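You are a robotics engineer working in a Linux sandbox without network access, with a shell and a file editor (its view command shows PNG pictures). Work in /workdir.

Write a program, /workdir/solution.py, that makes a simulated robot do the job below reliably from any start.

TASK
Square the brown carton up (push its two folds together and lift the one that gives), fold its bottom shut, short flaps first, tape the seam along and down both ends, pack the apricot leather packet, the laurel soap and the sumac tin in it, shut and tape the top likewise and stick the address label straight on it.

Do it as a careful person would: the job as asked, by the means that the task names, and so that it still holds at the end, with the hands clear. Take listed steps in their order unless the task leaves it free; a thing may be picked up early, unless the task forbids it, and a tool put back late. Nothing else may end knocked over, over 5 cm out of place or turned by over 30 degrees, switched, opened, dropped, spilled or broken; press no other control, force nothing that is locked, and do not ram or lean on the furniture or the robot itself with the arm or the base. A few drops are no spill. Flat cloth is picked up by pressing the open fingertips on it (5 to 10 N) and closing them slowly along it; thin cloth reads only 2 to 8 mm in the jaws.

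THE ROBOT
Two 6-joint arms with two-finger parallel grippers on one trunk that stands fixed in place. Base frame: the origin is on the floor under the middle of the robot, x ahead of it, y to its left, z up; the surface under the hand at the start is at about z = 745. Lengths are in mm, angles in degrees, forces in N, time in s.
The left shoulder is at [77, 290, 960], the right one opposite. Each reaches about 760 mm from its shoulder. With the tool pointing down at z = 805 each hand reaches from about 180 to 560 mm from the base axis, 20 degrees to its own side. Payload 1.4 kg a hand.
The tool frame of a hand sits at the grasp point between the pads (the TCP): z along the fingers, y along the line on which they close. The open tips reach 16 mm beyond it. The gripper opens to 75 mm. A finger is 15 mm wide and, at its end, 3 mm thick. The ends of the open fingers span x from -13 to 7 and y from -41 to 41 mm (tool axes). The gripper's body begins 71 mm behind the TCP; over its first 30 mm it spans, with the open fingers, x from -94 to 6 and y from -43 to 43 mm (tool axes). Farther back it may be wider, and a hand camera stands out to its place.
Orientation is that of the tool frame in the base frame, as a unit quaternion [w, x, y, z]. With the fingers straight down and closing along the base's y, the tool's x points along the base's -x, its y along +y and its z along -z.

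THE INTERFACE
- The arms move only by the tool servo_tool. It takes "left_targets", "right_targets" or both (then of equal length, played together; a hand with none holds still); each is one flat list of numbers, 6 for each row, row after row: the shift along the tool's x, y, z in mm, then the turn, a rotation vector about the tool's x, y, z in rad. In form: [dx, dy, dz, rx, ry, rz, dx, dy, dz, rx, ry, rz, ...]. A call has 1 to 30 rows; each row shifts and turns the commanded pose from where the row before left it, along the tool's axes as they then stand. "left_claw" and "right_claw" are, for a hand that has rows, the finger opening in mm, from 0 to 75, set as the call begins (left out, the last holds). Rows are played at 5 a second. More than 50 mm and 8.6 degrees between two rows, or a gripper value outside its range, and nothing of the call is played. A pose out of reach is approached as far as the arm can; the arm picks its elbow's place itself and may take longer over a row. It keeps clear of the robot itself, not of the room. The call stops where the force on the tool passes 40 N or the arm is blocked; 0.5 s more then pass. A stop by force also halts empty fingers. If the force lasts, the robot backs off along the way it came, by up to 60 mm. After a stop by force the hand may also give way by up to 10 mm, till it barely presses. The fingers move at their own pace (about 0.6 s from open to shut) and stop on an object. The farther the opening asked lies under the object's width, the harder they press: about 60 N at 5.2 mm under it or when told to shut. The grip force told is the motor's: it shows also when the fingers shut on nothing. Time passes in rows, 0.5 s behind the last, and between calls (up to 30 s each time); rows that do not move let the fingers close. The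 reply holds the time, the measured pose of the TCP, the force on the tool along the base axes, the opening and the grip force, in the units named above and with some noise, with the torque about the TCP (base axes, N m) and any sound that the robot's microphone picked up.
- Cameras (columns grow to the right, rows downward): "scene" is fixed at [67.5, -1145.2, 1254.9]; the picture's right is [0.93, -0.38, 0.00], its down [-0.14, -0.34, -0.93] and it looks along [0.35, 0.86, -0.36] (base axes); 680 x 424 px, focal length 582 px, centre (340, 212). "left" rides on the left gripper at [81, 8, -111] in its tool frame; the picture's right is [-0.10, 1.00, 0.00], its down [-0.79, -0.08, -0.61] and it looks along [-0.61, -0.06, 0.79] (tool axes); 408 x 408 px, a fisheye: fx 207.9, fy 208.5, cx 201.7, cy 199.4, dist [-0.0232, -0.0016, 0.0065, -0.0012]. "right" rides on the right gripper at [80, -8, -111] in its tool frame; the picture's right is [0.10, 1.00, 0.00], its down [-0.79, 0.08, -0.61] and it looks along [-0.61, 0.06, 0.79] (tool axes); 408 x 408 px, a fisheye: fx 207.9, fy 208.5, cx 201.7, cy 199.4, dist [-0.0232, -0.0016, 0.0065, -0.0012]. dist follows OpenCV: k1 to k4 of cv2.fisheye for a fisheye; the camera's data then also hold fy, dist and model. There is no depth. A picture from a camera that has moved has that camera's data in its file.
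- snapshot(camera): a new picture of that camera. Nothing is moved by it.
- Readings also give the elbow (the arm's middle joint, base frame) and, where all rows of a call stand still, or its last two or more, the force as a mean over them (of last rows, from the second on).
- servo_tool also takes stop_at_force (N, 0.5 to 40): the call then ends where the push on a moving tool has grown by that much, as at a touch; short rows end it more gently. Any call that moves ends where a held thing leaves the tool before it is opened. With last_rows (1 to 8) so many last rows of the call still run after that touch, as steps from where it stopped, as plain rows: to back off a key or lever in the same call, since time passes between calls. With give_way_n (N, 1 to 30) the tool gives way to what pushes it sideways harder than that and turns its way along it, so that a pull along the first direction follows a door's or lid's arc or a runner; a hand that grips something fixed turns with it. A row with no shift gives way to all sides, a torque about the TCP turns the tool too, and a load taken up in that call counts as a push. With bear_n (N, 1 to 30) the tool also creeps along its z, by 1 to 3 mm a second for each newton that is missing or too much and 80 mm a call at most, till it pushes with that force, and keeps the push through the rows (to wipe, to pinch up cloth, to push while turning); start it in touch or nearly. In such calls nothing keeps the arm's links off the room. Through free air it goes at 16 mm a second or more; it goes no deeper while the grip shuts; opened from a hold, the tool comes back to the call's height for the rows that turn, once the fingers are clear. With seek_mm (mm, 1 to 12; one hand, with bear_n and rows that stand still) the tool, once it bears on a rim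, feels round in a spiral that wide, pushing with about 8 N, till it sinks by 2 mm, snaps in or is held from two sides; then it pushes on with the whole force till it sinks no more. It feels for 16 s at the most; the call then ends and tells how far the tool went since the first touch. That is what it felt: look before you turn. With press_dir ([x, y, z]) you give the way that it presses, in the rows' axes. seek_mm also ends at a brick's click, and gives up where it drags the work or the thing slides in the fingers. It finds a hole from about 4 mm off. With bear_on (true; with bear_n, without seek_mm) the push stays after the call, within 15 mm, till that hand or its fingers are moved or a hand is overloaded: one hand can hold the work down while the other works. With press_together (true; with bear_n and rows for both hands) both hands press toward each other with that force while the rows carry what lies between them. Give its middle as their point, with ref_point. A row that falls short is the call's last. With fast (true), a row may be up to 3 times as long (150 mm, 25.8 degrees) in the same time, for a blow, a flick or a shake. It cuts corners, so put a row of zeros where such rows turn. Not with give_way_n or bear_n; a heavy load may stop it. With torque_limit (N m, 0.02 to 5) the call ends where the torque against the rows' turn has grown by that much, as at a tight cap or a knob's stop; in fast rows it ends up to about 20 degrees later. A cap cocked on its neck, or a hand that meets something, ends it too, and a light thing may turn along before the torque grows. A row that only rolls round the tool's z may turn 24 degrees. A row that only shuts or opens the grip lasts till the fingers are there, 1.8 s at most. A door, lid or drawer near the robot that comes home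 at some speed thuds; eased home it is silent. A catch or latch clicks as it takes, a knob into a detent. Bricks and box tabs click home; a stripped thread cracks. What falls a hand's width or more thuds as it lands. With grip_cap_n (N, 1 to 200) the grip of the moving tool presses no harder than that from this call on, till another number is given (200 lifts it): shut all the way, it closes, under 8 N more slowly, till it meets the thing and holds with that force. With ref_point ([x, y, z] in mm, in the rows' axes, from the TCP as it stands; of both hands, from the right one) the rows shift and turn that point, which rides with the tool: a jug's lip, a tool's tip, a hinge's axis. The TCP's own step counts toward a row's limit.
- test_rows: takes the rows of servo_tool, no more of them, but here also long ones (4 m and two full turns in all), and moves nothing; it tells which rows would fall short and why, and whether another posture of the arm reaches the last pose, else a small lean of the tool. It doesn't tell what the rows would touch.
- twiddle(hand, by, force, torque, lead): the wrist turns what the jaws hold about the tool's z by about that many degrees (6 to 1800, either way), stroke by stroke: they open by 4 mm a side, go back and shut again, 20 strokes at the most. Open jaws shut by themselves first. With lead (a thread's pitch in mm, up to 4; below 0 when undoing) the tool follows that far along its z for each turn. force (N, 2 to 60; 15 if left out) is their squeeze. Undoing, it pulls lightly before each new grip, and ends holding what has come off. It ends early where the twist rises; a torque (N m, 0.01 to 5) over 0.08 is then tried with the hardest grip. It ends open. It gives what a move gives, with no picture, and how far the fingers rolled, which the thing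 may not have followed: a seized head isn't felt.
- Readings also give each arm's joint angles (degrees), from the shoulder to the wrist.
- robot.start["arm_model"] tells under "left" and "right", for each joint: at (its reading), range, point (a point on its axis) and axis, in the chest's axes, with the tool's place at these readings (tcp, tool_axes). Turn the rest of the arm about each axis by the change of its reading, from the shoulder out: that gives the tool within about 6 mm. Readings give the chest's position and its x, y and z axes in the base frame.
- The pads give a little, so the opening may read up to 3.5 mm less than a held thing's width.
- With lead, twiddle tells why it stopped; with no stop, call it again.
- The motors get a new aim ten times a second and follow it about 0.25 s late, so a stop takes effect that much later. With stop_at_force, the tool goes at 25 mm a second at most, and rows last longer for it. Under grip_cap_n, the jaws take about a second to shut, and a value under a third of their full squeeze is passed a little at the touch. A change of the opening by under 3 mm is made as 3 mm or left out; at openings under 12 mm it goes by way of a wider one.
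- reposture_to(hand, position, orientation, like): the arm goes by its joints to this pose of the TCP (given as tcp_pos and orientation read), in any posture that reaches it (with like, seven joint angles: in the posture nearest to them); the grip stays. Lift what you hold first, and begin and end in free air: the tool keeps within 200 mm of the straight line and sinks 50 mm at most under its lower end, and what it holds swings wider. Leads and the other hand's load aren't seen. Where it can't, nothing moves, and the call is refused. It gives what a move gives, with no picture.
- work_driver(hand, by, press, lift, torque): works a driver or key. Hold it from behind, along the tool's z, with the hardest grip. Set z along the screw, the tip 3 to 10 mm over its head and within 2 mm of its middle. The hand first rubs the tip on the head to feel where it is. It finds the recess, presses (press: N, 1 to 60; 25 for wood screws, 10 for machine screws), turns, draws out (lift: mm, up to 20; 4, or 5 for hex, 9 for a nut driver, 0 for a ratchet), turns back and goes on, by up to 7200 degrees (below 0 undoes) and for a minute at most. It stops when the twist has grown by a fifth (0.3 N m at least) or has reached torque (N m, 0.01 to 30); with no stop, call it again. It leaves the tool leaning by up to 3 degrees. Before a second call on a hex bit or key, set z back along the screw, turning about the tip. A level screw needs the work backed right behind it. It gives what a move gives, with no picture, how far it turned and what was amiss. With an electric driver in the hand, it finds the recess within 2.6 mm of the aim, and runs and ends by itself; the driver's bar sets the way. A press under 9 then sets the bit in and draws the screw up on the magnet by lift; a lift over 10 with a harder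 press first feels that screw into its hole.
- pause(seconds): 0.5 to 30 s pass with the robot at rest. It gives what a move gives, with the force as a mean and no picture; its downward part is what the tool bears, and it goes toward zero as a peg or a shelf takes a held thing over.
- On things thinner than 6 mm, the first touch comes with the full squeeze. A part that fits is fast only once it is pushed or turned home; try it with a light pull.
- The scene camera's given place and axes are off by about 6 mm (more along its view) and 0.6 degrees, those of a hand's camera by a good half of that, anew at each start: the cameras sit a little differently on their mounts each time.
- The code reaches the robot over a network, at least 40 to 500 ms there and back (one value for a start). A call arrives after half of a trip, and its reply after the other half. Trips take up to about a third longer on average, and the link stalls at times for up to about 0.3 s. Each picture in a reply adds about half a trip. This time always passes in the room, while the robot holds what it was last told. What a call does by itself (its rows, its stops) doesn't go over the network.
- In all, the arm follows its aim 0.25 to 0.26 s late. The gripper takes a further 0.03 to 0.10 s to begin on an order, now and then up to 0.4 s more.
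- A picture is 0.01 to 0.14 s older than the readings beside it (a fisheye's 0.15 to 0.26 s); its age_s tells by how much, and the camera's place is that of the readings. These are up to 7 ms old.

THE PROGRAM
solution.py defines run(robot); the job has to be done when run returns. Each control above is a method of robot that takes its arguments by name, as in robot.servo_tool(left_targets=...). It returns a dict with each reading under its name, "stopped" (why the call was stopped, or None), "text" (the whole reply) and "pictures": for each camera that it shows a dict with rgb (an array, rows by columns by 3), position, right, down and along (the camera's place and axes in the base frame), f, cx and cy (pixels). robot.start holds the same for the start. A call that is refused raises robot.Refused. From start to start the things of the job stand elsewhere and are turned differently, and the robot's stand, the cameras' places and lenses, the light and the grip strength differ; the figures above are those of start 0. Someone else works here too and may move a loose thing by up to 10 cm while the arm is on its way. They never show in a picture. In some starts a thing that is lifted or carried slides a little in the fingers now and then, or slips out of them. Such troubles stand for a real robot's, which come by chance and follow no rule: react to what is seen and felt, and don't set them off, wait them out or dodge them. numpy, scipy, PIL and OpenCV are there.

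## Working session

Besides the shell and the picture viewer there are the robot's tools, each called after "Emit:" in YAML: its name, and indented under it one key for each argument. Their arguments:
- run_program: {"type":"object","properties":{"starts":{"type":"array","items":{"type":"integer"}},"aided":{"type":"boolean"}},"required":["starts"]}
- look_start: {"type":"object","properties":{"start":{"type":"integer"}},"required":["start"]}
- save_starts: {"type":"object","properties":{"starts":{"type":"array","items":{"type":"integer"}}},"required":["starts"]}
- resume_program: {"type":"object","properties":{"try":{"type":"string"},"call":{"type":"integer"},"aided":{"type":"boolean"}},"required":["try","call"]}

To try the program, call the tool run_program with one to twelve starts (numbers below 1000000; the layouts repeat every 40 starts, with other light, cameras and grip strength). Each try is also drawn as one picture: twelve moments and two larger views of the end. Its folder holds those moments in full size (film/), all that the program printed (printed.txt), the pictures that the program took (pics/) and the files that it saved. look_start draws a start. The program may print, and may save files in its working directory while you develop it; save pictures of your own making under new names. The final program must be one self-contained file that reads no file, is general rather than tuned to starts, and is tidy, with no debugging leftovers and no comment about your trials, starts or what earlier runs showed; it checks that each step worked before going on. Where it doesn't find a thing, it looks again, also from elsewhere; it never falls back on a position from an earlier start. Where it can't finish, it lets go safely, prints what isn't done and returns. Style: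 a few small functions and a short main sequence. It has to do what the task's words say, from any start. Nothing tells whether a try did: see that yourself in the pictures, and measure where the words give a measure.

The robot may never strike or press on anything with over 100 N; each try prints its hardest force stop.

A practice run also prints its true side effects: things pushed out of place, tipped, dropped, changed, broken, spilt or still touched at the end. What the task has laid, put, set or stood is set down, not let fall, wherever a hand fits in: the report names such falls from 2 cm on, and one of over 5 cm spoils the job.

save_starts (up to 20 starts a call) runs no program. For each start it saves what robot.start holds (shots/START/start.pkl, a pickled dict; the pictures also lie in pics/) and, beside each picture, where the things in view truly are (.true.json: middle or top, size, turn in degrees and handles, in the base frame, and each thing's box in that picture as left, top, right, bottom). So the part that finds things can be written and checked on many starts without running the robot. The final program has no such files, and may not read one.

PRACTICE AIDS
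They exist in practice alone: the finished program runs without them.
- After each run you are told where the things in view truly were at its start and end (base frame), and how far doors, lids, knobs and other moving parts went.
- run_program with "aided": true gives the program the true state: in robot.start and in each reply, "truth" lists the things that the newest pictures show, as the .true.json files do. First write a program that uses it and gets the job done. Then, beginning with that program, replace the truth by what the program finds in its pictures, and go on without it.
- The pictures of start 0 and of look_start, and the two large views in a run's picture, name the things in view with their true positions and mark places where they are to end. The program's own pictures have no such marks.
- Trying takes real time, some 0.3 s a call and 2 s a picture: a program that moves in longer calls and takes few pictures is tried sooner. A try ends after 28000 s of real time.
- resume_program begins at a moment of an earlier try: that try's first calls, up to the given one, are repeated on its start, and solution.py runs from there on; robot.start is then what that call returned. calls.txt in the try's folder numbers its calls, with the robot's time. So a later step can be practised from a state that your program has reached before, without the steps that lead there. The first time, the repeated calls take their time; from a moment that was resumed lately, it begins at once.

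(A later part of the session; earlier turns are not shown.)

```bash
cd /workdir; cat src/g_fold.py
```

```text
# ---------------------------------------------------------------- standing the carton up and folding its flaps

# Where the carton stands while its bottom is shut, and from then on.
PLACES = {"bottom": pose([393, -69, TABLE + 130.5], rz(12.5)), "top": pose([437, -70, TABLE + 59.3], rz(14))}
FLAP_HOLDS = (("left", 35, -1, 0), ("right", 20, 1, 0), ("left", 35, -1, 65), ("near", 46, 1, 12), ("right", 35, 1, -65))


def pinch(F, skew, depth, along=0.0, camera=-1):
    """The pose of a hand that holds the flap F from above; its camera is on this side, its tips lean the other way."""
    z = ry(camera * skew) @ -UP
    return F @ tip([along, -BOARD / 2, depth], axes(z, [camera, 0, 0]))


def note_box(bot, B, upper, lower=None, corner=None):
    known = bot.known
    known.update(box=B, upper=np.array(upper, float), lower=known["lower"] if lower is None else lower,
                 corner=known["corner"] if corner is None else corner)
    bot.room["carton"] = panels(B, known["upper"], known["lower"], known["corner"])


def box_state(bot):
    return [bot.known[key] for key in ("box", "upper", "lower", "corner")]


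def doubt(bot):
    """Remembers the carton's present state as one that it may still be in after the next move."""
    B, upper, lower, corner = box_state(bot)
    bot.known["maybe"].append((B, upper.copy(), lower, corner))


def see_box(bot, bend=6, favour=0.01):
    """Measures where the carton stands, how square it is and how its upper flaps stand; returns the pictures.

    Of the states that it may be in, the one that fits best is taken, with a favour for the one that is expected.
    If none fits well, it is sought round about.
    """
    def measure(B, upper, lower, corner):
        def state(x):
            return moved(B, x), upper + x[5:] * (list(upper) != SHUT), lower, corner + x[4]

        x, quality = fit(views, lambda x: faces(*state(x)), (8, 8, 4, 2, 4, *[bend] * 4))
        return quality, state(x)

    views = look_round(bot, at(bot.known["box"], [0, 0, 50]))
    states = [box_state(bot), *bot.known["maybe"]]
    found = [measure(*state) for state in states]
    if max(quality for quality, _ in found) < 0.39 + 0.03 * bot.tries:
        found += [measure(search(views, B, faces(np.eye(4), *shape))[0], *shape) for B, *shape in states]
    qualities = [quality + favour * (k % len(states) == 0) for k, (quality, _) in enumerate(found)]
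    dbg("box", np.round(qualities, 3).tolist())
    if max(qualities) < 0.31:
        raise Trouble("the carton is not to be seen")
    note_box(bot, *found[np.argmax(qualities)][1])
    bot.known["maybe"] = []
    return views


def stand_up(bot):
    """Takes the carton by its bent flap and stands it on its top flaps, bottom up."""
    def holding(B, sag=0):
        return pinch(flap(B, "left", bent - sag, corner), 38, 38)

    if "box" not in bot.known:
        note_box(bot, tube(bot.known["carton"], bot.known["corner"]), (0, 0, bot.known["bent"], 0), (0, 0, 0, 0))
    (start, (_, _, bent, _), _, corner), end = box_state(bot), PLACES["bottom"]
    if start[2, 2] > 0.5:
        return
    bot.meet(back(holding(start), 70), REST, (50, None))
    bot.move(left=holding(start), speed=60)
    if bot.grip("left", 0, 6, grip_cap_n=30) < 1.5:
        raise Trouble("the bent flap is not between the fingers")
    bot.arm["left"].carry("carton", 0.8, at(inv(holding(start)), start[:3, 3]))
    doubt(bot)
    note_box(bot, end, bot.known["upper"])
    way, turns = [], [heading(B[:3, 0]) for B in (start, end)]
    for s in np.linspace(0, 1, 9):
        B = pose(blend(start, end, s)[:3, 3] + np.sin(np.pi * s) * np.array([-40, 60, 0]),
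                 rz(turns[0] + s ** 1.5 * (turns[1] - turns[0])) @ rx(90 - 90 * s))
        B[2, 3] = TABLE + 30 + np.abs(B[2, :3]) @ [114, 79, 131]
        way.append(holding(B, 4 * s))
    bot.move(left=way, speed=100, spin=25, hold=3)
    bot.move(left=shifted(holding(end, 2), 3 * UP), speed=30)
    bot.arm["left"].carry()
    bot.move(left=shifted(holding(end), 2 * UP), hold=2)
    bot.grip("left", 40, grip_cap_n=200)
    bot.move(left=back(holding(end), 60))
    see_box(bot)
    if bot.known["box"][2, 2] < 0.5:
        raise Trouble("the carton does not stand")


def on_flap(bot, name, skew, camera, along, most=90):
    """The pose in which the left hand pinches an upper flap, and lets it lean inward by so much at most."""
    B, upper, _, corner = box_state(bot)
    return pinch(flap(B, name, min(upper[WALLS.index(name)], most), corner), skew, 41, along, camera)


def hold_flap(bot, name, skew, camera, along, most=90):
    if bot.arm["left"].thing != name:
        let_go(bot, "left")
        bot.grip("left", 40, 3)
        rise = -on_flap(bot, name, 0, camera, along)[:3, 2]
        ways = ([shifted(back(on_flap(bot, name, skew + more, camera, along), out), up * rise)]
                for more, out, up in ((0, 35, 35), (15, 45, 22), (0, 60, 0)))
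        bot.meet(bot.choose("left", ways, ("right",), enough=25, least=-10)[0], REST)
        bot.move(left=on_flap(bot, name, skew, camera, along, most), speed=60)
        if bot.grip("left", 0, 5) < 1.5:
            raise Trouble(f"the {name} flap is not between the fingers")
        bot.arm["left"].carry(name)


def let_go(bot, side, width=34, away=60):
    """Opens a hand that holds something, and draws it back."""
    arm = bot.arm[side]
    if arm.thing:
        arm.carry()
        bot.move(**{side: arm.goal, side + "_push": 0 * UP})
        bot.grip(side, max(width, min(arm.width + 16, 75)), grip_cap_n=200)
        bot.move(**{side: back(arm.goal, away)})


def centre_box(bot):
    """Slides the standing carton back to its working place by a flap, if it has strayed from there."""
    def ease(hold):
        grip = on_flap(bot, *hold)
        return min(bot.ease("left", [back(grip, 60), grip, to @ inv(B) @ grip], ("right", "carton")), 20)

    B, upper, lower, _ = box_state(bot)
    place = PLACES["top" if lower[0] > 45 else "bottom"]
    to = pose([*place[:2, 3], B[2, 3]], place[:3, :3])
    far, askew = gap(B, to)
    if (far > 25 or askew > 5) and list(upper) != SHUT:
        dbg("centre", B[:3, 3], heading(B[:3, 0]), [round(ease(hold)) for hold in FLAP_HOLDS])
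        hold_flap(bot, *max((hold for hold in FLAP_HOLDS if upper[WALLS.index(hold[0])] < 80), key=ease, default=FLAP_HOLDS[1]))
        bot.move(left=to @ inv(B) @ bot.arm["left"].goal, speed=30, spin=10, hold=3)
        note_box(bot, to, upper)
        let_go(bot, "left")
        see_box(bot)


def error(arm):
    """How far the point where the hand pushes lies from where it is meant to be."""
    return at(arm.true(), arm.contact) - at(arm.goal, arm.contact)


def bend(bot, side, name, turns, play=0):
    """Pushes a flap inward while the other hand holds the carton, keeps it there till it has set, and lets it back.

    The turns are the hand's bearing, tilt and roll at the start, half way and at the end. A short flap is pushed with
    shut fingers and folded far enough to spring back to level; a long one is pushed with one finger's pad.
    """
    def touch(angle):
        R = B[:3, :3] @ hand(*(np.interp(angle, [0, to / 2, to], values) for values in zip(*turns)))
        slack = play * np.clip((100 - angle) / 20, -1, 1) * np.clip(angle / 15, 0, 1) * B[:3, 0]
        return shifted(touching(flap(B, name, angle, corner), R, 56, 9 * short, finger, opening), give + slack)

    def press(angle, aside=0):
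        """Tells by how many degrees the flap lags, and by how far the finger has slid toward the flap's edge."""
        F = flap(B, name, angle - np.clip(lag, 0, 20), corner)
        force = np.interp(angle - start, [0, 22, 90, 155], [0, 4.6, 4.6, 3.6]) * (1 if short else 1.5)
        inward = np.interp(angle, [-10, 15, 50], [0, 1.5 if short else 3, 0])
        push = F[:3, :3] @ [aside, -force - more, outward - inward]
        if holder.thing:
            holder.contact = at(inv(holder.goal), at(touch(angle), pusher.contact))
        bot.move(**{side: touch(angle), side + "_push": push, other(side): holder.goal,
                    other(side) + "_push": -push * [0.8, 0.8, 0]}, speed=45)
        moved_by = error(holder) * [1, 1, 0] - give
        give[:] += 0.7 * moved_by
        give[:] *= 14 / max(np.linalg.norm(give), 14)
        _, behind, beyond = (error(pusher) - moved_by) @ flap(B, name, angle, corner)[:3, :3]
        dbg(f"{angle:.0f}:{behind:.0f}/{beyond:.0f}", end=" ")
        if abs(beyond) > 32 or np.linalg.norm(moved_by) > 24:
            raise Trouble(f"the finger has slid off the {name} flap")
        if behind < -35 and angle < 90:
            upper[k] = start - 28
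            raise Trouble(f"the finger has missed the {name} flap")
        return behind, beyond

    (B, upper, _, corner), k, give = box_state(bot), WALLS.index(name), np.zeros(3)
    pusher, holder, start = bot.arm[side], bot.arm[other(side)], upper[k]
    short, to, opening, finger = (True, 166 - 8 * k, 0, 0) if k < 2 else (False, 90, 50, 1 if side == "left" else -1)
    doubt(bot)
    pusher.carry(contact=(-1, finger * opening / 2, 14))
    bot.go(side, back(touch(start - 10), 35), opening)
    bot.move(**{side: touch(start - 10)}, speed=60)
    angle, lag, more, outward, asides = start - 5, 0, 0, 0, itertools.cycle((2.5, -2.5, 4, -4))
    for _ in range(26):
        last, angle = angle, min(to, angle + 15 - np.clip(lag - 3, 0, 15))
        lag, slid = press(angle, next(asides) if angle < last + 6 and angle < to else 0)
        if angle > 20 and abs(lag) < 12:
            upper[k] = max(upper[k], 0.6 * angle)
        more = np.clip(more + 0.1 * lag, 0 if angle < 100 else -1.5, 4)
        outward = np.clip(outward - 0.1 * slid * (angle > 35), -2.5, 2.5)
        if last == to and abs(lag) < 12:
            break
    else:
        raise Trouble(f"the {name} flap does not fold")
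    bot.robot.pause(seconds=25)
    upper[k] = 0.6 * to
    note_box(bot, B, upper)
    way = [touch(angle) for angle in np.linspace(to, 0.6 * to - 12, 5)]
    bot.move(**{side: way[1], other(side): holder.goal}, left_push=0 * UP, right_push=0 * UP, speed=60)
    bot.move(**{side: way[2:] + [shifted(way[-1], 25 * UP)]}, speed=80)
    pusher.carry()
    snap(bot, "free")


def fold_short(bot):
    """Folds the two short flaps in, and looks that they stay down."""
    centre_box(bot)
    if bot.known["upper"][0] < 80:
        hold_flap(bot, "near", 46, 1, 12)
        bend(bot, "right", "far", [(8, 48, -4), (13, 19, 0), (0, 30, 0)])
    if bot.known["upper"][1] < 80:
        hold_flap(bot, "left", 20, -1, 65, most=-8)
        bend(bot, "right", "near", [(43, 19, -43), (27, 22, -27), (51, 13, -51)], play=4)
    let_go(bot, "left")
    see_box(bot, bend=10)
    if bot.known["upper"][:2].min() < 80:
        raise Trouble("a short flap still stands up")


def backstop(B):
    """The right hand's pose with its fingertips against the carton's right wall."""
    return tip(at(B, [0, -84, 43]), B[:3, :3] @ hand(90, 46))


def fold_long(bot):
    """Folds the two long flaps over the short ones; they spring back half way."""
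    centre_box(bot)
    if bot.known["upper"][3] < 40:
        hold_flap(bot, "left", 20, -1, 65)
        bend(bot, "right", "right", [(55, 40, -52)] * 3)
        let_go(bot, "left")
    if bot.known["upper"][2] < 40:
        B = bot.known["box"]
        clear = shifted(backstop(B), -25 * B[:3, 1])
        bot.arm["right"].carry(contact=(-6, 0, 14))
        bot.go("right", clear, 70)
        bot.move(right=backstop(B), speed=50)
        bend(bot, "left", "left", [(-55, 40, 52)] * 3)
        bot.move(right=clear)
        bot.arm["right"].carry()
    see_box(bot, bend=10)
    if bot.known["upper"][2:].min() < 40:
        raise Trouble("a long flap still stands up")
```

```bash
cd /workdir; cat src/a_core.py
```

```text
"""Erects a flat carton, tapes its bottom, packs it, tapes its top and labels it."""
import contextlib
import functools
import itertools
import re

import cv2
import numpy as np
from scipy.optimize import least_squares
from scipy.spatial.transform import Rotation

SIDES = ("left", "right")
TABLE = 745.0
UP = np.array([0.0, 0.0, 1.0])
DOWN = np.diag([-1.0, 1.0, -1.0])
REST = [-12, 5, 95, 62, 90, 0]


class Trouble(Exception):
    """A step did not work."""


class Dropped(Trouble):
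    """What a hand held has slipped out of it."""


# ---------------------------------------------------------------- geometry

def unit(v):
    v = np.asarray(v, float)
    return v / np.linalg.norm(v)


def turn(axis, degrees):
    return cv2.Rodrigues(unit(axis) * np.radians(degrees))[0]


def rx(degrees):
    return turn([1, 0, 0], degrees)


def ry(degrees):
    return turn([0, 1, 0], degrees)


def rz(degrees):
    return turn([0, 0, 1], degrees)


def pose(p=(0, 0, 0), R=np.eye(3)):
    T = np.eye(4)
    T[:3, :3], T[:3, 3] = R, p
    return T


def inv(T):
    return pose(-T[:3, :3].T @ T[:3, 3], T[:3, :3].T)


def at(T, points):
    return np.asarray(points, float) @ T[:3, :3].T + T[:3, 3]


def shifted(T, by):
    return pose(T[:3, 3] + by, T[:3, :3])


def rotvec(R):
    return Rotation.from_matrix(R).as_rotvec()


def nudged(T, x):
    """T turned by x[:3] (degrees) and shifted by x[3:], both in its own axes."""
    return T @ pose(x[3:6], cv2.Rodrigues(np.radians(x[:3]))[0])


def blend(A, B, s):
    spin = cv2.Rodrigues(s * rotvec(A[:3, :3].T @ B[:3, :3]))[0]
    return pose(A[:3, 3] + s * (B[:3, 3] - A[:3, 3]), A[:3, :3] @ spin)


def gap(A, B):
    """Distance (mm) and angle (degrees) between two poses."""
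    return np.linalg.norm(A[:3, 3] - B[:3, 3]), np.degrees(np.linalg.norm(rotvec(A[:3, :3].T @ B[:3, :3])))


def axes(z, x):
    """The rotation with this z axis, and its x axis as near to x as can be."""
    z = unit(z)
    x = unit(np.asarray(x, float) - z * np.dot(z, x))
    return np.column_stack([x, np.cross(z, x), z])


def heading(v):
    return np.degrees(np.arctan2(v[1], v[0]))


def wrap(degrees, period=360):
    return (degrees + period / 2) % period - period / 2


def block(T, *size):
    """An obstacle: the pose of its middle and its half sizes."""
    return T, np.array(size) / 2


def hand(bearing, tilt, roll=0):
    """A hand that points down, is rolled, and is then tilted to point toward the bearing."""
    return rz(bearing) @ ry(-tilt) @ rz(roll) @ DOWN


def tilt_for(side, p):
    """How far a hand has to be tilted to reach a place near the table with some ease."""
    return np.interp(np.linalg.norm(p[:2] - [60, 300 if side == "left" else -300]), [440, 620], [5, 38])


def tip(p, R, x=-1.0, y=0.0):
    """The pose of a hand whose fingertips are at p."""
    return pose(np.asarray(p, float) - R @ [x, y, 16], R)


def back(T, distance):
    return T @ pose([0, 0, -distance])


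def other(side):
    return SIDES[side == "left"]


# ---------------------------------------------------------------- arms

class Arm:
    """Kinematics of one arm, with the difference between its motors and its links."""

    JOINTS = [0, 1, 3, 4, 5, 6]
    FLEX = np.array([0, 0.055, 0.055, 0.27, 0.44, 0])  # degrees per N m
    PLAY = np.array([0, 0, 0, 0.09, 0.08, 0])
    LAG = np.array([0.12, 0.04, 0.02, 0.02, 0.04, 0.05])  # of the links behind the motors
    GIVE = np.degrees(1 / np.array([80, 80, 80, 10, 10, 10]))  # of the motors, in degrees per N m
    DRAG = np.array([0.12, 0.4, 0.25, 0.25, 0.25, 0.18])  # by how many degrees friction holds each joint back
    FINGER = [(-1, 0, 10, 6), (-6, 1, -4, 10), (-10, 2, -22, 13), (-30, 3, -24, 11), (-15, 8, -46, 18),
              (-50, 4, -46, 15)]

    def __init__(self, start, side):
        model = start["arm_model"][side]
        self.side = side
        self.zero, self.range, self.point, self.axis = (
            np.array(model[key], float)[self.JOINTS] for key in ("at", "range", "point", "axis"))
        self.axis /= np.linalg.norm(self.axis, axis=1, keepdims=True)
        self.twist = np.zeros((6, 4, 4))
        self.twist[:, :3, :3] = np.cross(np.eye(3), self.axis[:, None])
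        self.twist[:, :3, 3] = np.cross(self.point, self.axis)
        self.tool = pose(model["tcp"], axes(model["tool_axes"][2], model["tool_axes"][0]))
        self.chest = pose(start["chest position"], axes(start["chest axes"][2], start["chest axes"][0]))
        self.offset = np.zeros(6)
        self.mount = np.zeros(6)
        self.rise = 0.0
        self.tint = np.zeros(3)
        self.carry()
        self.reread(start)

    def carry(self, thing=None, weight=0.0, centre=(0, 0, 0), contact=(0, 0, 0), load=()):
        """Tells what the hand holds: its weight, and in the tool's axes its centre, pushing point and spheres."""
        self.thing, self.weight, self.centre, self.contact, self.load = thing, weight, centre, contact, list(load)

    def chain(self, q):
        """The tool's pose, and a point and the direction of every joint's axis; q may hold many postures."""
        angles = np.radians(q - self.zero)[..., None, None]
        links = np.eye(4) + np.sin(angles) * self.twist + (1 - np.cos(angles)) * (self.twist @ self.twist)
        frames = [self.chest @ links[..., 0, :, :]]
        for i in range(1, 6):
            frames.append(frames[-1] @ links[..., i, :, :])
        frames = np.stack(frames, -3)
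        points = (frames[..., :3, :3] @ self.point[..., None])[..., 0] + frames[..., :3, 3]
        return frames[..., 5, :, :] @ self.tool, points, (frames[..., :3, :3] @ self.axis[..., None])[..., 0]

    def balls(self, q):
        """Centres and radii of spheres that cover the hand, what it holds and the arm."""
        F, p, dirs = self.chain(np.atleast_2d(q))
        hand = [(81, 8 if self.side == "left" else -8, -111, 23), (20, 0, -118, 10), (45, 0, -116, 10)]
        hand += [(-44, 0, z, 32) for z in (-100, -130, -166)]
        hand += [(x, y, -72, 24) for x in (-18, -45, -73) for y in (-21, 21)]
        hand += [(x, k * (self.width / 2 + y), z, r) for k in (-1, 1) for x, y, z, r in self.FINGER]
        hand = np.array(hand + self.load)
        centres = [hand[:, :3] @ F[:, :3, :3].transpose(0, 2, 1) + F[:, None, :3, 3], p[:, 4:5] + 10 * dirs[:, 4:5],
                   np.linspace(p[:, 3], p[:, 2], 7, axis=1), np.linspace(p[:, 2], p[:, 1], 6, axis=1)[:, :4]]
        return np.concatenate(centres, 1), np.r_[hand[:, 3], 36, 38, [35] * 6, [43] * 4]

    def hull(self, q):
        """Like balls, with the corners and motor housings that the servo keeps clear of the other arm."""
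        (F, p, dirs), (centres, radii) = self.chain(np.atleast_2d(q)), self.balls(q)
        corners = np.array(list(itertools.product((-10, -85), (-35, 35), (-61, -97))))
        bow = np.cross(p[:, 3] - p[:, 2], dirs[:, 2]) / 4.5
        more = [corners @ F[:, :3, :3].transpose(0, 2, 1) + F[:, None, :3, 3], p[:, 3:4], (p[:, 3:4] + p[:, 4:5]) / 2,
                p[:, 4:5] + [[-28], [30]] * dirs[:, 4:5], np.linspace(p[:, 3], p[:, 2] + bow, 6, axis=1)[:, 1:],
                p[:, 2:3] + [[-20], [20]] * dirs[:, 2:3]]
        return np.concatenate([centres, *more], 1), np.r_[radii, [10] * 8, 54, 42, 43, 43, [47] * 5, 50, 50]

    def fk(self, q):
        return self.chain(q)[0]

    def limits(self):
        return (self.range + self.offset[:, None] + [2.5, -2.5]).T

    def ik(self, T, q):
        """Joint angles for the pose, starting from q, and by how much they miss it."""
        low, high = self.limits()
        for _ in range(40):
            F, points, dirs = self.chain(q)
            miss = np.r_[T[:3, 3] - F[:3, 3], 200 * cv2.Rodrigues(T[:3, :3] @ F[:3, :3].T)[0].ravel()]
            if np.linalg.norm(miss) < 0.1:
                break
            J = np.vstack([np.cross(dirs, F[:3, 3] - points).T, 200 * dirs.T])
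            step = np.degrees(np.linalg.solve(J.T @ J + 20 * np.eye(6), J.T @ miss))
            q, before = np.clip(q + step * min(1, 25 / np.abs(step).max()), low, high), q
            if np.abs(q - before).max() < 0.003:
                break
        return q, np.linalg.norm(miss)

    def reach(self, T):
        """Like ik, from the present posture or else from one of some usual ones."""
        best = self.ik(T, self.q)
        for roll in (0.0, 90.0, -90.0):
            if best[1] > 3:
                best = min(best, self.ik(T, np.array([20, 10, 90, 50, 90, roll])), key=lambda pair: pair[1])
        return best

    def sag(self, q):
        """How far the links bend under their own weight, in degrees at each joint."""
        F, p, dirs = self.chain(q)
        centres = np.array([(p[1] + p[2]) / 2, (p[2] + p[3]) / 2, p[4], p[5], at(F, [-44, 0, -100])])
        weights = np.outer([1.5, 1.0, 0.45, 0.4, 0.6], -9.81e-3 * UP)
        torque = np.array([np.cross(centres[max(j - 1, 0):] - p[j], weights[max(j - 1, 0):]).sum(0) @ dirs[j]
                           for j in range(6)])
        return self.FLEX * torque + self.PLAY * np.tanh(torque / 0.08)

    def read(self, reply):
        w, x, y, z = reply[self.side + "_orientation"]
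        self.told = pose(reply[self.side + "_tcp_pos"] + self.rise * UP, Rotation.from_quat([x, y, z, w]).as_matrix())
        self.motors = np.array(reply[self.side + "_joint angles"], float)[self.JOINTS]
        self.width = reply[self.side + "_grip_width"]

    def reread(self, reply):
        """Takes the measured pose as the commanded one, as the robot does after a stop."""
        self.read(reply)
        self.sent, self.aim, self.push, self.sense = self.told, self.motors, np.zeros(3), np.zeros(6)
        self.unsure = True
        self.rebase()

    def lift(self, by):
        """Raises the frame in which true poses are told."""
        self.rise += by
        self.chest, self.told, self.sent = (shifted(T, by * UP) for T in (self.chest, self.told, self.sent))
        self.rebase()

    def rebase(self):
        self.q = self.links() + self.offset
        self.goal = self.true()

    def strain(self):
        """The torque that each motor gives beyond the arm's own weight and friction."""
        return (self.aim - self.motors - self.sense * self.DRAG) / self.GIVE

    def links(self):
        return self.motors + self.sag(self.motors) - self.FLEX * self.strain() - self.LAG * self.sense

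    def true(self):
        """Where the tool really is."""
        return self.fk(self.links() + self.offset) @ inv(self.fk(self.motors)) @ self.told

    def bearing(self, p):
        """The direction in which a place lies from this arm's shoulder."""
        return heading(np.asarray(p)[:2] - self.point[0, :2])

    def aim_for(self, row):
        """The motors' aim for a row: the links' angles, the tool's push and the way each joint is turning."""
        q, push, sense = np.split(row, [6, 9])
        F, points, dirs = self.chain(q)
        torque = sum(np.cross(dirs, at(F, point) - points) @ force / 1000
                     for point, force in ((self.contact, push), (self.centre, self.weight * UP)))
        return q - self.offset - self.sag(q) + torque * (self.GIVE + self.FLEX) + sense * (self.DRAG + self.LAG)

    def order(self, row):
        return self.fk(self.aim_for(row))

    def row(self):
        return np.r_[self.q, self.push, self.sense]


class Robot:
    """Moves the hands through true poses."""

    def __init__(self, robot):
        self.robot = robot
        self.arm = {side: Arm(robot.start, side) for side in SIDES}
        self.known, self.heard, self.tries = {"maybe": []}, "", 0
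        self.room = {"table": [block(pose([600, 0, TABLE - 100]), 1000, 2000, 200)],
                     "trunk": [block(pose([0, 0, 785]), 330, 1000, 200)]}

    def spaces(self, points, without=()):
        """The distance of each point from the nearest thing in the room."""
        T, half = map(np.array, zip(*[b for name, parts in self.room.items() if name not in without for b in parts]))
        out = np.abs((points.reshape(-1, 3) - T[:, None, :3, 3]) @ T[:, :3, :3]) - half[:, None]
        apart = np.linalg.norm(np.maximum(out, 0), axis=-1) + np.minimum(out.max(-1), 0)
        return apart.min(0).reshape(points.shape[:-1])

    def apart(self, side, q):
        """For each posture, the least room between this arm and the other."""
        (centres, radii), arm = self.arm[side].hull(q), self.arm[other(side)]
        others, widths = arm.hull(arm.q)
        return (np.linalg.norm(centres[:, :, None] - others[0], axis=-1) - radii[:, None] - widths).min((1, 2)) - 5

    def clearance(self, side, q, without=()):
        """For each posture, the least room between this arm and the things or the other arm."""
        centres, radii = self.arm[side].balls(q)
        room = (self.spaces(centres, without) - radii).min(1)
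        return room if other(side) in without else np.minimum(room, self.apart(side, q))

    def ease(self, side, poses, without=()):
        """How well the hand gets through the poses: its least room in mm, less where joints near their limits."""
        arm, rows = self.arm[side], []
        for T in poses:
            q, miss = arm.ik(T, rows[-1]) if rows else arm.reach(T)
            if miss > 3:
                return -40 - miss
            rows.append(q)
        low, high = arm.limits()
        low[2] = 14
        return min(self.clearance(side, np.array(rows), without).min(), 3 * np.minimum(rows - low, high - rows).min())

    def choose(self, side, ways, without=(), enough=20, least=0):
        """The first of the ways (lists of poses) that has room enough, else the one with the most."""
        best = (least, None)
        for way in ways:
            best = max(best, (self.ease(side, way, without), way), key=lambda pair: pair[0])
            if best[0] >= enough:
                break
        if best[1] is None:
            raise Trouble(f"the {side} hand has no room to work")
        return best[1]

    def route(self, side, end, margin):
        """Postures that lead the arm to the end posture, clear of everything."""
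        arm, rng = self.arm[side], np.random.default_rng(0)
        s = np.linspace(0, 1, 41)
        ends = self.clearance(side, np.array([arm.q, end])) - 1
        need = np.minimum(margin, np.minimum(ends[0] + 60 * s, ends[1] + 60 * (1 - s)))
        waves = np.sin(np.outer(s, [1, 2, 3]) * np.pi)
        best, bends, (low, high) = (np.inf, None, None), np.zeros((3, 6)), arm.limits()
        low[1:3] = np.min([[-22, 30], arm.q[1:3], end[1:3]], axis=0)
        spare = np.minimum(3 * waves[:, :1], 1) * (3 + arm.weight * np.array([0, 0, 0, 2, 2, 1]))
        for n in range(1500):
            trial = bends + min(n, 1) * rng.normal(0, rng.choice([2, 6, 16]), (3, 6)) / [[1], [2], [3]]
            way = np.clip(np.linspace(arm.q, end, 41) + waves @ trial, low + spare, high - spare)
            lack = np.maximum(need - self.clearance(side, way), 0)
            cost = lack.sum() + 0.3 * np.linalg.norm(np.diff(way, axis=0), axis=1).sum()
            if cost < best[0]:
                best, bends = (cost, lack.max(), way), trial
            if best[1] < 1 or best[1] < 5 and n > 200:
                break
        if best[1] > margin / 2:
            raise Trouble(f"the {side} hand finds no free way to {arm.fk(end)[:3, 3].round()}")
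        count = int(np.abs(np.diff(best[2], axis=0)).max() * 40 / 7) + 2
        return [np.array([np.interp(t, s, joint) for joint in best[2].T]) for t in np.linspace(0, 1, count)[1:]]

    def go(self, side, to, claw=None, hold=0):
        """Brings one hand through free air to a pose or a posture."""
        if claw is not None and abs(claw - self.arm[side].width) > 3:
            self.grip(side, claw, 3)
        for margin in (22, 30, 38):
            way = self.route(side, self.posture(side, to), margin)
            if self.play({side: way + way[-1:] * hold}, {}):
                return self.resync(side)
        raise Trouble(f"the {side} hand was stopped on its way")

    def resync(self, side):
        """Rows are relative, so a stop or a clipped row leaves an offset; this names the hand's pose outright."""
        arm = self.arm[side]
        if arm.unsure or gap(arm.true(), arm.goal)[0] > 4.5 + 2 * arm.weight:
            x, y, z, w = Rotation.from_matrix(arm.sent[:3, :3]).as_quat()
            with contextlib.suppress(self.robot.Refused):
                arm.read(self.robot.reposture_to(hand=side, position=(arm.sent[:3, 3] - arm.rise * UP).tolist(),
                                                 orientation=[w, x, y, z], like=np.insert(arm.aim, 2, 0).tolist()))
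                arm.unsure = False

    def meet(self, left, right, claws=(None, None)):
        """Brings both hands to their poses, one after the other; the right one makes way first if it has to."""
        if self.apart("left", np.linspace(self.arm["left"].q, self.posture("left", left), 9)[1:]).min() < 30:
            self.go("right", REST)
        self.go("left", left, claws[0])
        self.go("right", right, claws[1])

    def move(self, left=None, right=None, speed=150, spin=38, hold=0, **options):
        """Moves along straight lines through the poses; tells whether it got to the end."""
        ways = {s: w if isinstance(w, list) else [w] for s, w in zip(SIDES, (left, right)) if w is not None}
        now = {s: self.arm[s].goal for s in ways}
        rows = {s: [] for s in ways}
        for i in range(max(map(len, ways.values()))):
            to = {s: w[min(i, len(w) - 1)] for s, w in ways.items()}
            n = int(np.ceil(max(5 * max(np.divide(gap(now[s], to[s]), (speed, spin))) for s in ways) - 0.01)) or 1
            for s in ways:
                rows[s] += [blend(now[s], to[s], (k + 1) / n) for k in range(n)]
            now = to
        slack = 80 if "stop_at_force" in options else 12
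        return self.play({s: self.solve(s, r + r[-1:] * hold, slack) for s, r in rows.items()}, options)

    def solve(self, side, poses, slack):
        arm, rows = self.arm[side], []
        q = arm.q
        for T in poses:
            q, miss = arm.ik(T, q)
            if miss > slack:
                raise Trouble(f"the {side} hand cannot reach {T[:3, 3].round()}")
            rows.append(q)
        return rows

    def swing(self, left=None, right=None, hold=0, **options):
        """Moves through free air by the joints, to poses or to joint angles."""
        ends = {s: self.posture(s, w) for s, w in zip(SIDES, (left, right)) if w is not None}
        n = int(max(np.abs(q - self.arm[s].q).max() for s, q in ends.items()) / 8) + 1
        return self.play({s: list(np.linspace(self.arm[s].q, q, n + 1)[1:]) + [q] * hold for s, q in ends.items()},
                         options)

    def posture(self, side, T):
        q, miss = self.arm[side].reach(T) if np.ndim(T) == 2 else (np.array(T, float), 0)
        if miss > 3:
            raise Trouble(f"the {side} hand cannot reach {T[:3, 3].round()}")
        return q

    def play(self, rows, options):
        """Sends rows of joint angles, split into steps and calls that the servo accepts."""
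        steps = {s: [] for s in rows}
        last = {s: (self.arm[s].row(), self.arm[s].sent) for s in rows}
        for s, angles in rows.items():
            arm = self.arm[s]
            pushes = np.linspace(arm.push, options.pop(s + "_push", arm.push), len(angles) + 1)
            senses = [arm.sense]
            for step in np.diff([arm.q, *angles], axis=0):
                senses.append(np.clip(senses[-1] + step / 0.12, -1, 1))
            rows[s] = np.hstack([angles, pushes[1:], senses[1:]])
        for row in zip(*rows.values()):
            ends = {s: (r, self.arm[s].order(r)) for s, r in zip(rows, row)}
            n = int(max(max(np.divide(gap(last[s][1], ends[s][1]), (46, 8))) for s in rows)) + 1
            for s in rows:
                between = np.linspace(last[s][0], ends[s][0], n + 1)[1:-1]
                steps[s] += [(r, self.arm[s].order(r)) for r in between] + [ends[s]]
            last = ends
        count = len(next(iter(steps.values())))
        return all(self.send({s: steps[s][first:first + 30] for s in rows}, options) for first in range(0, count, 30))

    def send(self, steps, options):
        call = dict(options)
        for side, part in steps.items():
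            poses = [self.arm[side].sent] + [T for _, T in part]
            call[side + "_targets"] = [float(v) for A, B in zip(poses, poses[1:]) for D in [inv(A) @ B]
                                       for v in (*D[:3, 3], *rotvec(D[:3, :3]))]
        reply = self.robot.servo_tool(**call)
        self.heard += " ".join(re.findall(r"heard:.*", reply["text"]))
        short = re.findall(r"(\w+) hand out of reach[^\n]*?\(row (\d+):[^\n]*?short by ([\d.]+) mm", reply["text"])
        for side, arm in self.arm.items():
            arm.read(reply)
            if reply["stopped"]:
                arm.reread(reply)
            elif side in steps:
                k = int(short[0][1]) - 1 if short else len(steps[side]) - 1
                before = steps[side][k - 1] if k else (arm.row(), arm.sent)
                row, T = steps[side][k]
                lost = sum(float(mm) for hand, _, mm in short if hand == side) / (gap(before[1], T)[0] + 1e-6)
                row, arm.sent = row + min(lost, 1) * (before[0] - row), blend(T, before[1], min(lost, 1))
                arm.q, arm.push, arm.sense = np.split(row, [6, 9])
                arm.goal, arm.aim = arm.fk(arm.q), arm.aim_for(row)
        for side in re.findall(r"(left|right) hand\): the held thing left", reply["stopped"] or ""):
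            self.arm[side].carry()
            raise Dropped(f"what the {side} hand held has slipped out")
        if reply["stopped"] and "stop_at_force" not in options:
            raise Trouble("a hand has met something")
        return not (reply["stopped"] or short)

    def grip(self, side, width, rows=4, **options):
        self.move(**{side: self.arm[side].goal, side + "_claw": float(width)}, hold=rows - 1, **options)
        return self.arm[side].width

    def settle(self, side, T, within=1.5):
        """Moves to the pose in free air and makes up for the joints' friction."""
        arm = self.arm[side]
        self.move(**{side: T})
        for _ in range(2):
            off, tilt = gap(arm.true(), T)
            if off > within or tilt > 1:
                self.move(**{side: arm.goal @ inv(arm.true()) @ T})

    def look(self, name):
        picture = self.robot.snapshot(camera=name)["pictures"][name]
        return View(picture, self.arm.get(name), self.arm.values())


# ---------------------------------------------------------------- cameras

class View:
    """A picture with its camera; a hand's camera follows the arm's calibration."""

    def __init__(self, picture, arm, arms):
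        self.rgb = np.ascontiguousarray(picture["rgb"])
        self.f = np.array([picture["f"], picture.get("fy", picture["f"])])
        self.c = np.array([picture["cx"], picture["cy"]])
        self.k = np.r_[picture["dist"][::-1], 1] if picture.get("model") == "fisheye" else None
        self.T = pose(picture["position"], axes(picture["along"], picture["right"]))
        self.arm, self.balls = arm, [a.balls(a.links() + a.offset) for a in arms if a is not arm]
        self.covered = []
        if arm:
            self.q, self.opening = arm.links(), arm.width
            self.on_tool = inv(arm.fk(arm.motors)) @ shifted(self.T, arm.rise * UP)
            self.place()

    def place(self):
        self.hand = self.arm.fk(self.q + self.arm.offset)
        self.T = nudged(self.hand @ self.on_tool, self.arm.mount)

    def pixels(self, points):
        X = (np.asarray(points, float) - self.T[:3, 3]) @ self.T[:3, :3]
        if self.k is None:
            return X[..., :2] / np.maximum(X[..., 2:], 1e-3) * self.f + self.c
        r = np.linalg.norm(X[..., :2], axis=-1, keepdims=True) + 1e-9
        angle = np.minimum(np.arctan2(r, X[..., 2:]), 1.5)
        return X[..., :2] / r * angle * np.polyval(self.k, angle ** 2) * self.f + self.c

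    def bearings(self, uv):
        """Unit rays in the camera's own axes."""
        m = (np.asarray(uv, float) - self.c) / self.f
        r = np.linalg.norm(m, axis=-1, keepdims=True) + 1e-9
        angle = np.arctan(r) if self.k is None else r
        for _ in range(0 if self.k is None else 5):
            angle = r / np.polyval(self.k, angle ** 2)
        return np.concatenate([m / r * np.sin(angle), np.cos(angle)], -1)

    def clear(self):
        """1 where the picture shows the room rather than the hand or the lens's rim."""
        mask = cv2.fillPoly(np.ones(self.rgb.shape[:2], np.uint8), self.covered, 0)
        for centres, radii in self.balls:
            far = np.linalg.norm(centres[0] - self.T[:3, 3], axis=1)
            for uv, r in zip(self.pixels(centres[0]), 1.1 * self.f[0] * radii / far):
                cv2.circle(mask, np.clip(uv, -999, 1999).astype(int).tolist(), int(r) + 1, 0, -1)
        if self.arm:
            rows, cols = np.indices(mask.shape)
            mask[np.hypot(cols - self.c[0], rows - self.c[1]) > 212] = 0
            y = self.opening / 2
            parts = [[(x, s * w, z) for x, z, thick in ((9, 18, 6), (-15, 18, 6), (10, -66, 34), (-96, -66, 30))
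                      for w in (y - 3, y + thick)] for s in (-1, 1)]
            parts.append([(x, w, z) for x in (12, -96) for w in (-48, 48) for z in (-60, -100)])
            parts.append([(x, w, z) for x in (-6, -80) for w in (-34, 34) for z in (-90, -200)])
            for corners in map(np.array, parts):
                cloud = np.linspace(corners[:, None], corners[None], 5).reshape(-1, 3)
                cv2.fillConvexPoly(mask, cv2.convexHull(self.pixels(at(self.hand, cloud)).astype(np.int32)), 0)
        return mask


# ---------------------------------------------------------------- calibration

def matched_rays(views):
    """Features seen in two views: the views' indices and the ray in each."""
    sift, found = cv2.SIFT_create(contrastThreshold=0.012, enable_precise_upscale=True), []
    for view in views:
        mask = cv2.erode(view.clear(), np.ones((9, 9), np.uint8))
        keys, d = sift.detectAndCompute(cv2.cvtColor(view.rgb, cv2.COLOR_RGB2GRAY), mask)
        small = np.array([key.size < 9 for key in keys])
        found.append((view.bearings([key.pt for key in keys])[small], np.sqrt(d / d.sum(1, keepdims=True))[small]))
    out = []
    for i, (a, da) in enumerate(found):
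        for j, (b, db) in enumerate(found[:i]):
            dist = np.sqrt(np.maximum(2 - 2 * da @ db.T, 0))
            k, two = dist.argmin(1), np.partition(dist, 1, axis=1)[:, :2]
            normal = np.cross(unit(views[j].T[:3, 3] - views[i].T[:3, 3]), a @ views[i].T[:3, :3].T)
            good = (two[:, 0] < 0.75 * two[:, 1]) & (dist.argmin(0)[k] == np.arange(len(k)))
            good &= np.abs((normal * (b[k] @ views[j].T[:3, :3].T)).sum(1)) < 0.25
            out += [(i, j, a[m], b[k[m]]) for m in np.flatnonzero(good)]
    return [np.array(column) for column in zip(*out)]


def calibrate(arms, views):
    """Fits the joints' offsets and the cameras' mounts so that the views agree with each other."""
    i, j, a, b = matched_rays(views)
    spread = np.tile([0.6, 0.3, 0.4, 1.5, 1.5, 4, 0.3, 0.3, 0.3, 3, 3, 6], 2)

    def misfit(x):
        for arm, values in zip(arms, (x * spread).reshape(2, 2, 6)):
            arm.offset, arm.mount = values
        for view in views:
            view.place()
        T = np.array([view.T for view in views])
        ra, rb = np.einsum("nij,nj->ni", T[i, :3, :3], a), np.einsum("nij,nj->ni", T[j, :3, :3], b)
        na, nb = (np.cross(T[j, :3, 3] - T[i, :3, 3], r) for r in (ra, rb))
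        return 208 * (na * rb).sum(1) / np.sqrt((na ** 2).sum(1) + (nb ** 2).sum(1))

    x = np.zeros(24)
    for scale in (12, 6, 3, 2, 1, 1, 0.6, 0.6, 0.6):
        r = misfit(x)
        J = np.column_stack([(misfit(x + 1e-3 * e) - r) / 1e-3 for e in np.eye(24)])
        step = np.zeros(24)
        for _ in range(6):
            w = 1 / (1 + ((r + J @ step) / scale) ** 2) / (3 * scale) ** 2
            step = -np.linalg.solve(J.T * w @ J + np.eye(24), J.T * w @ r + x)
        x += step
    agreeing = np.count_nonzero(np.abs(misfit(x)) < 1)
    for arm in arms:
        arm.rebase()
    return agreeing
```

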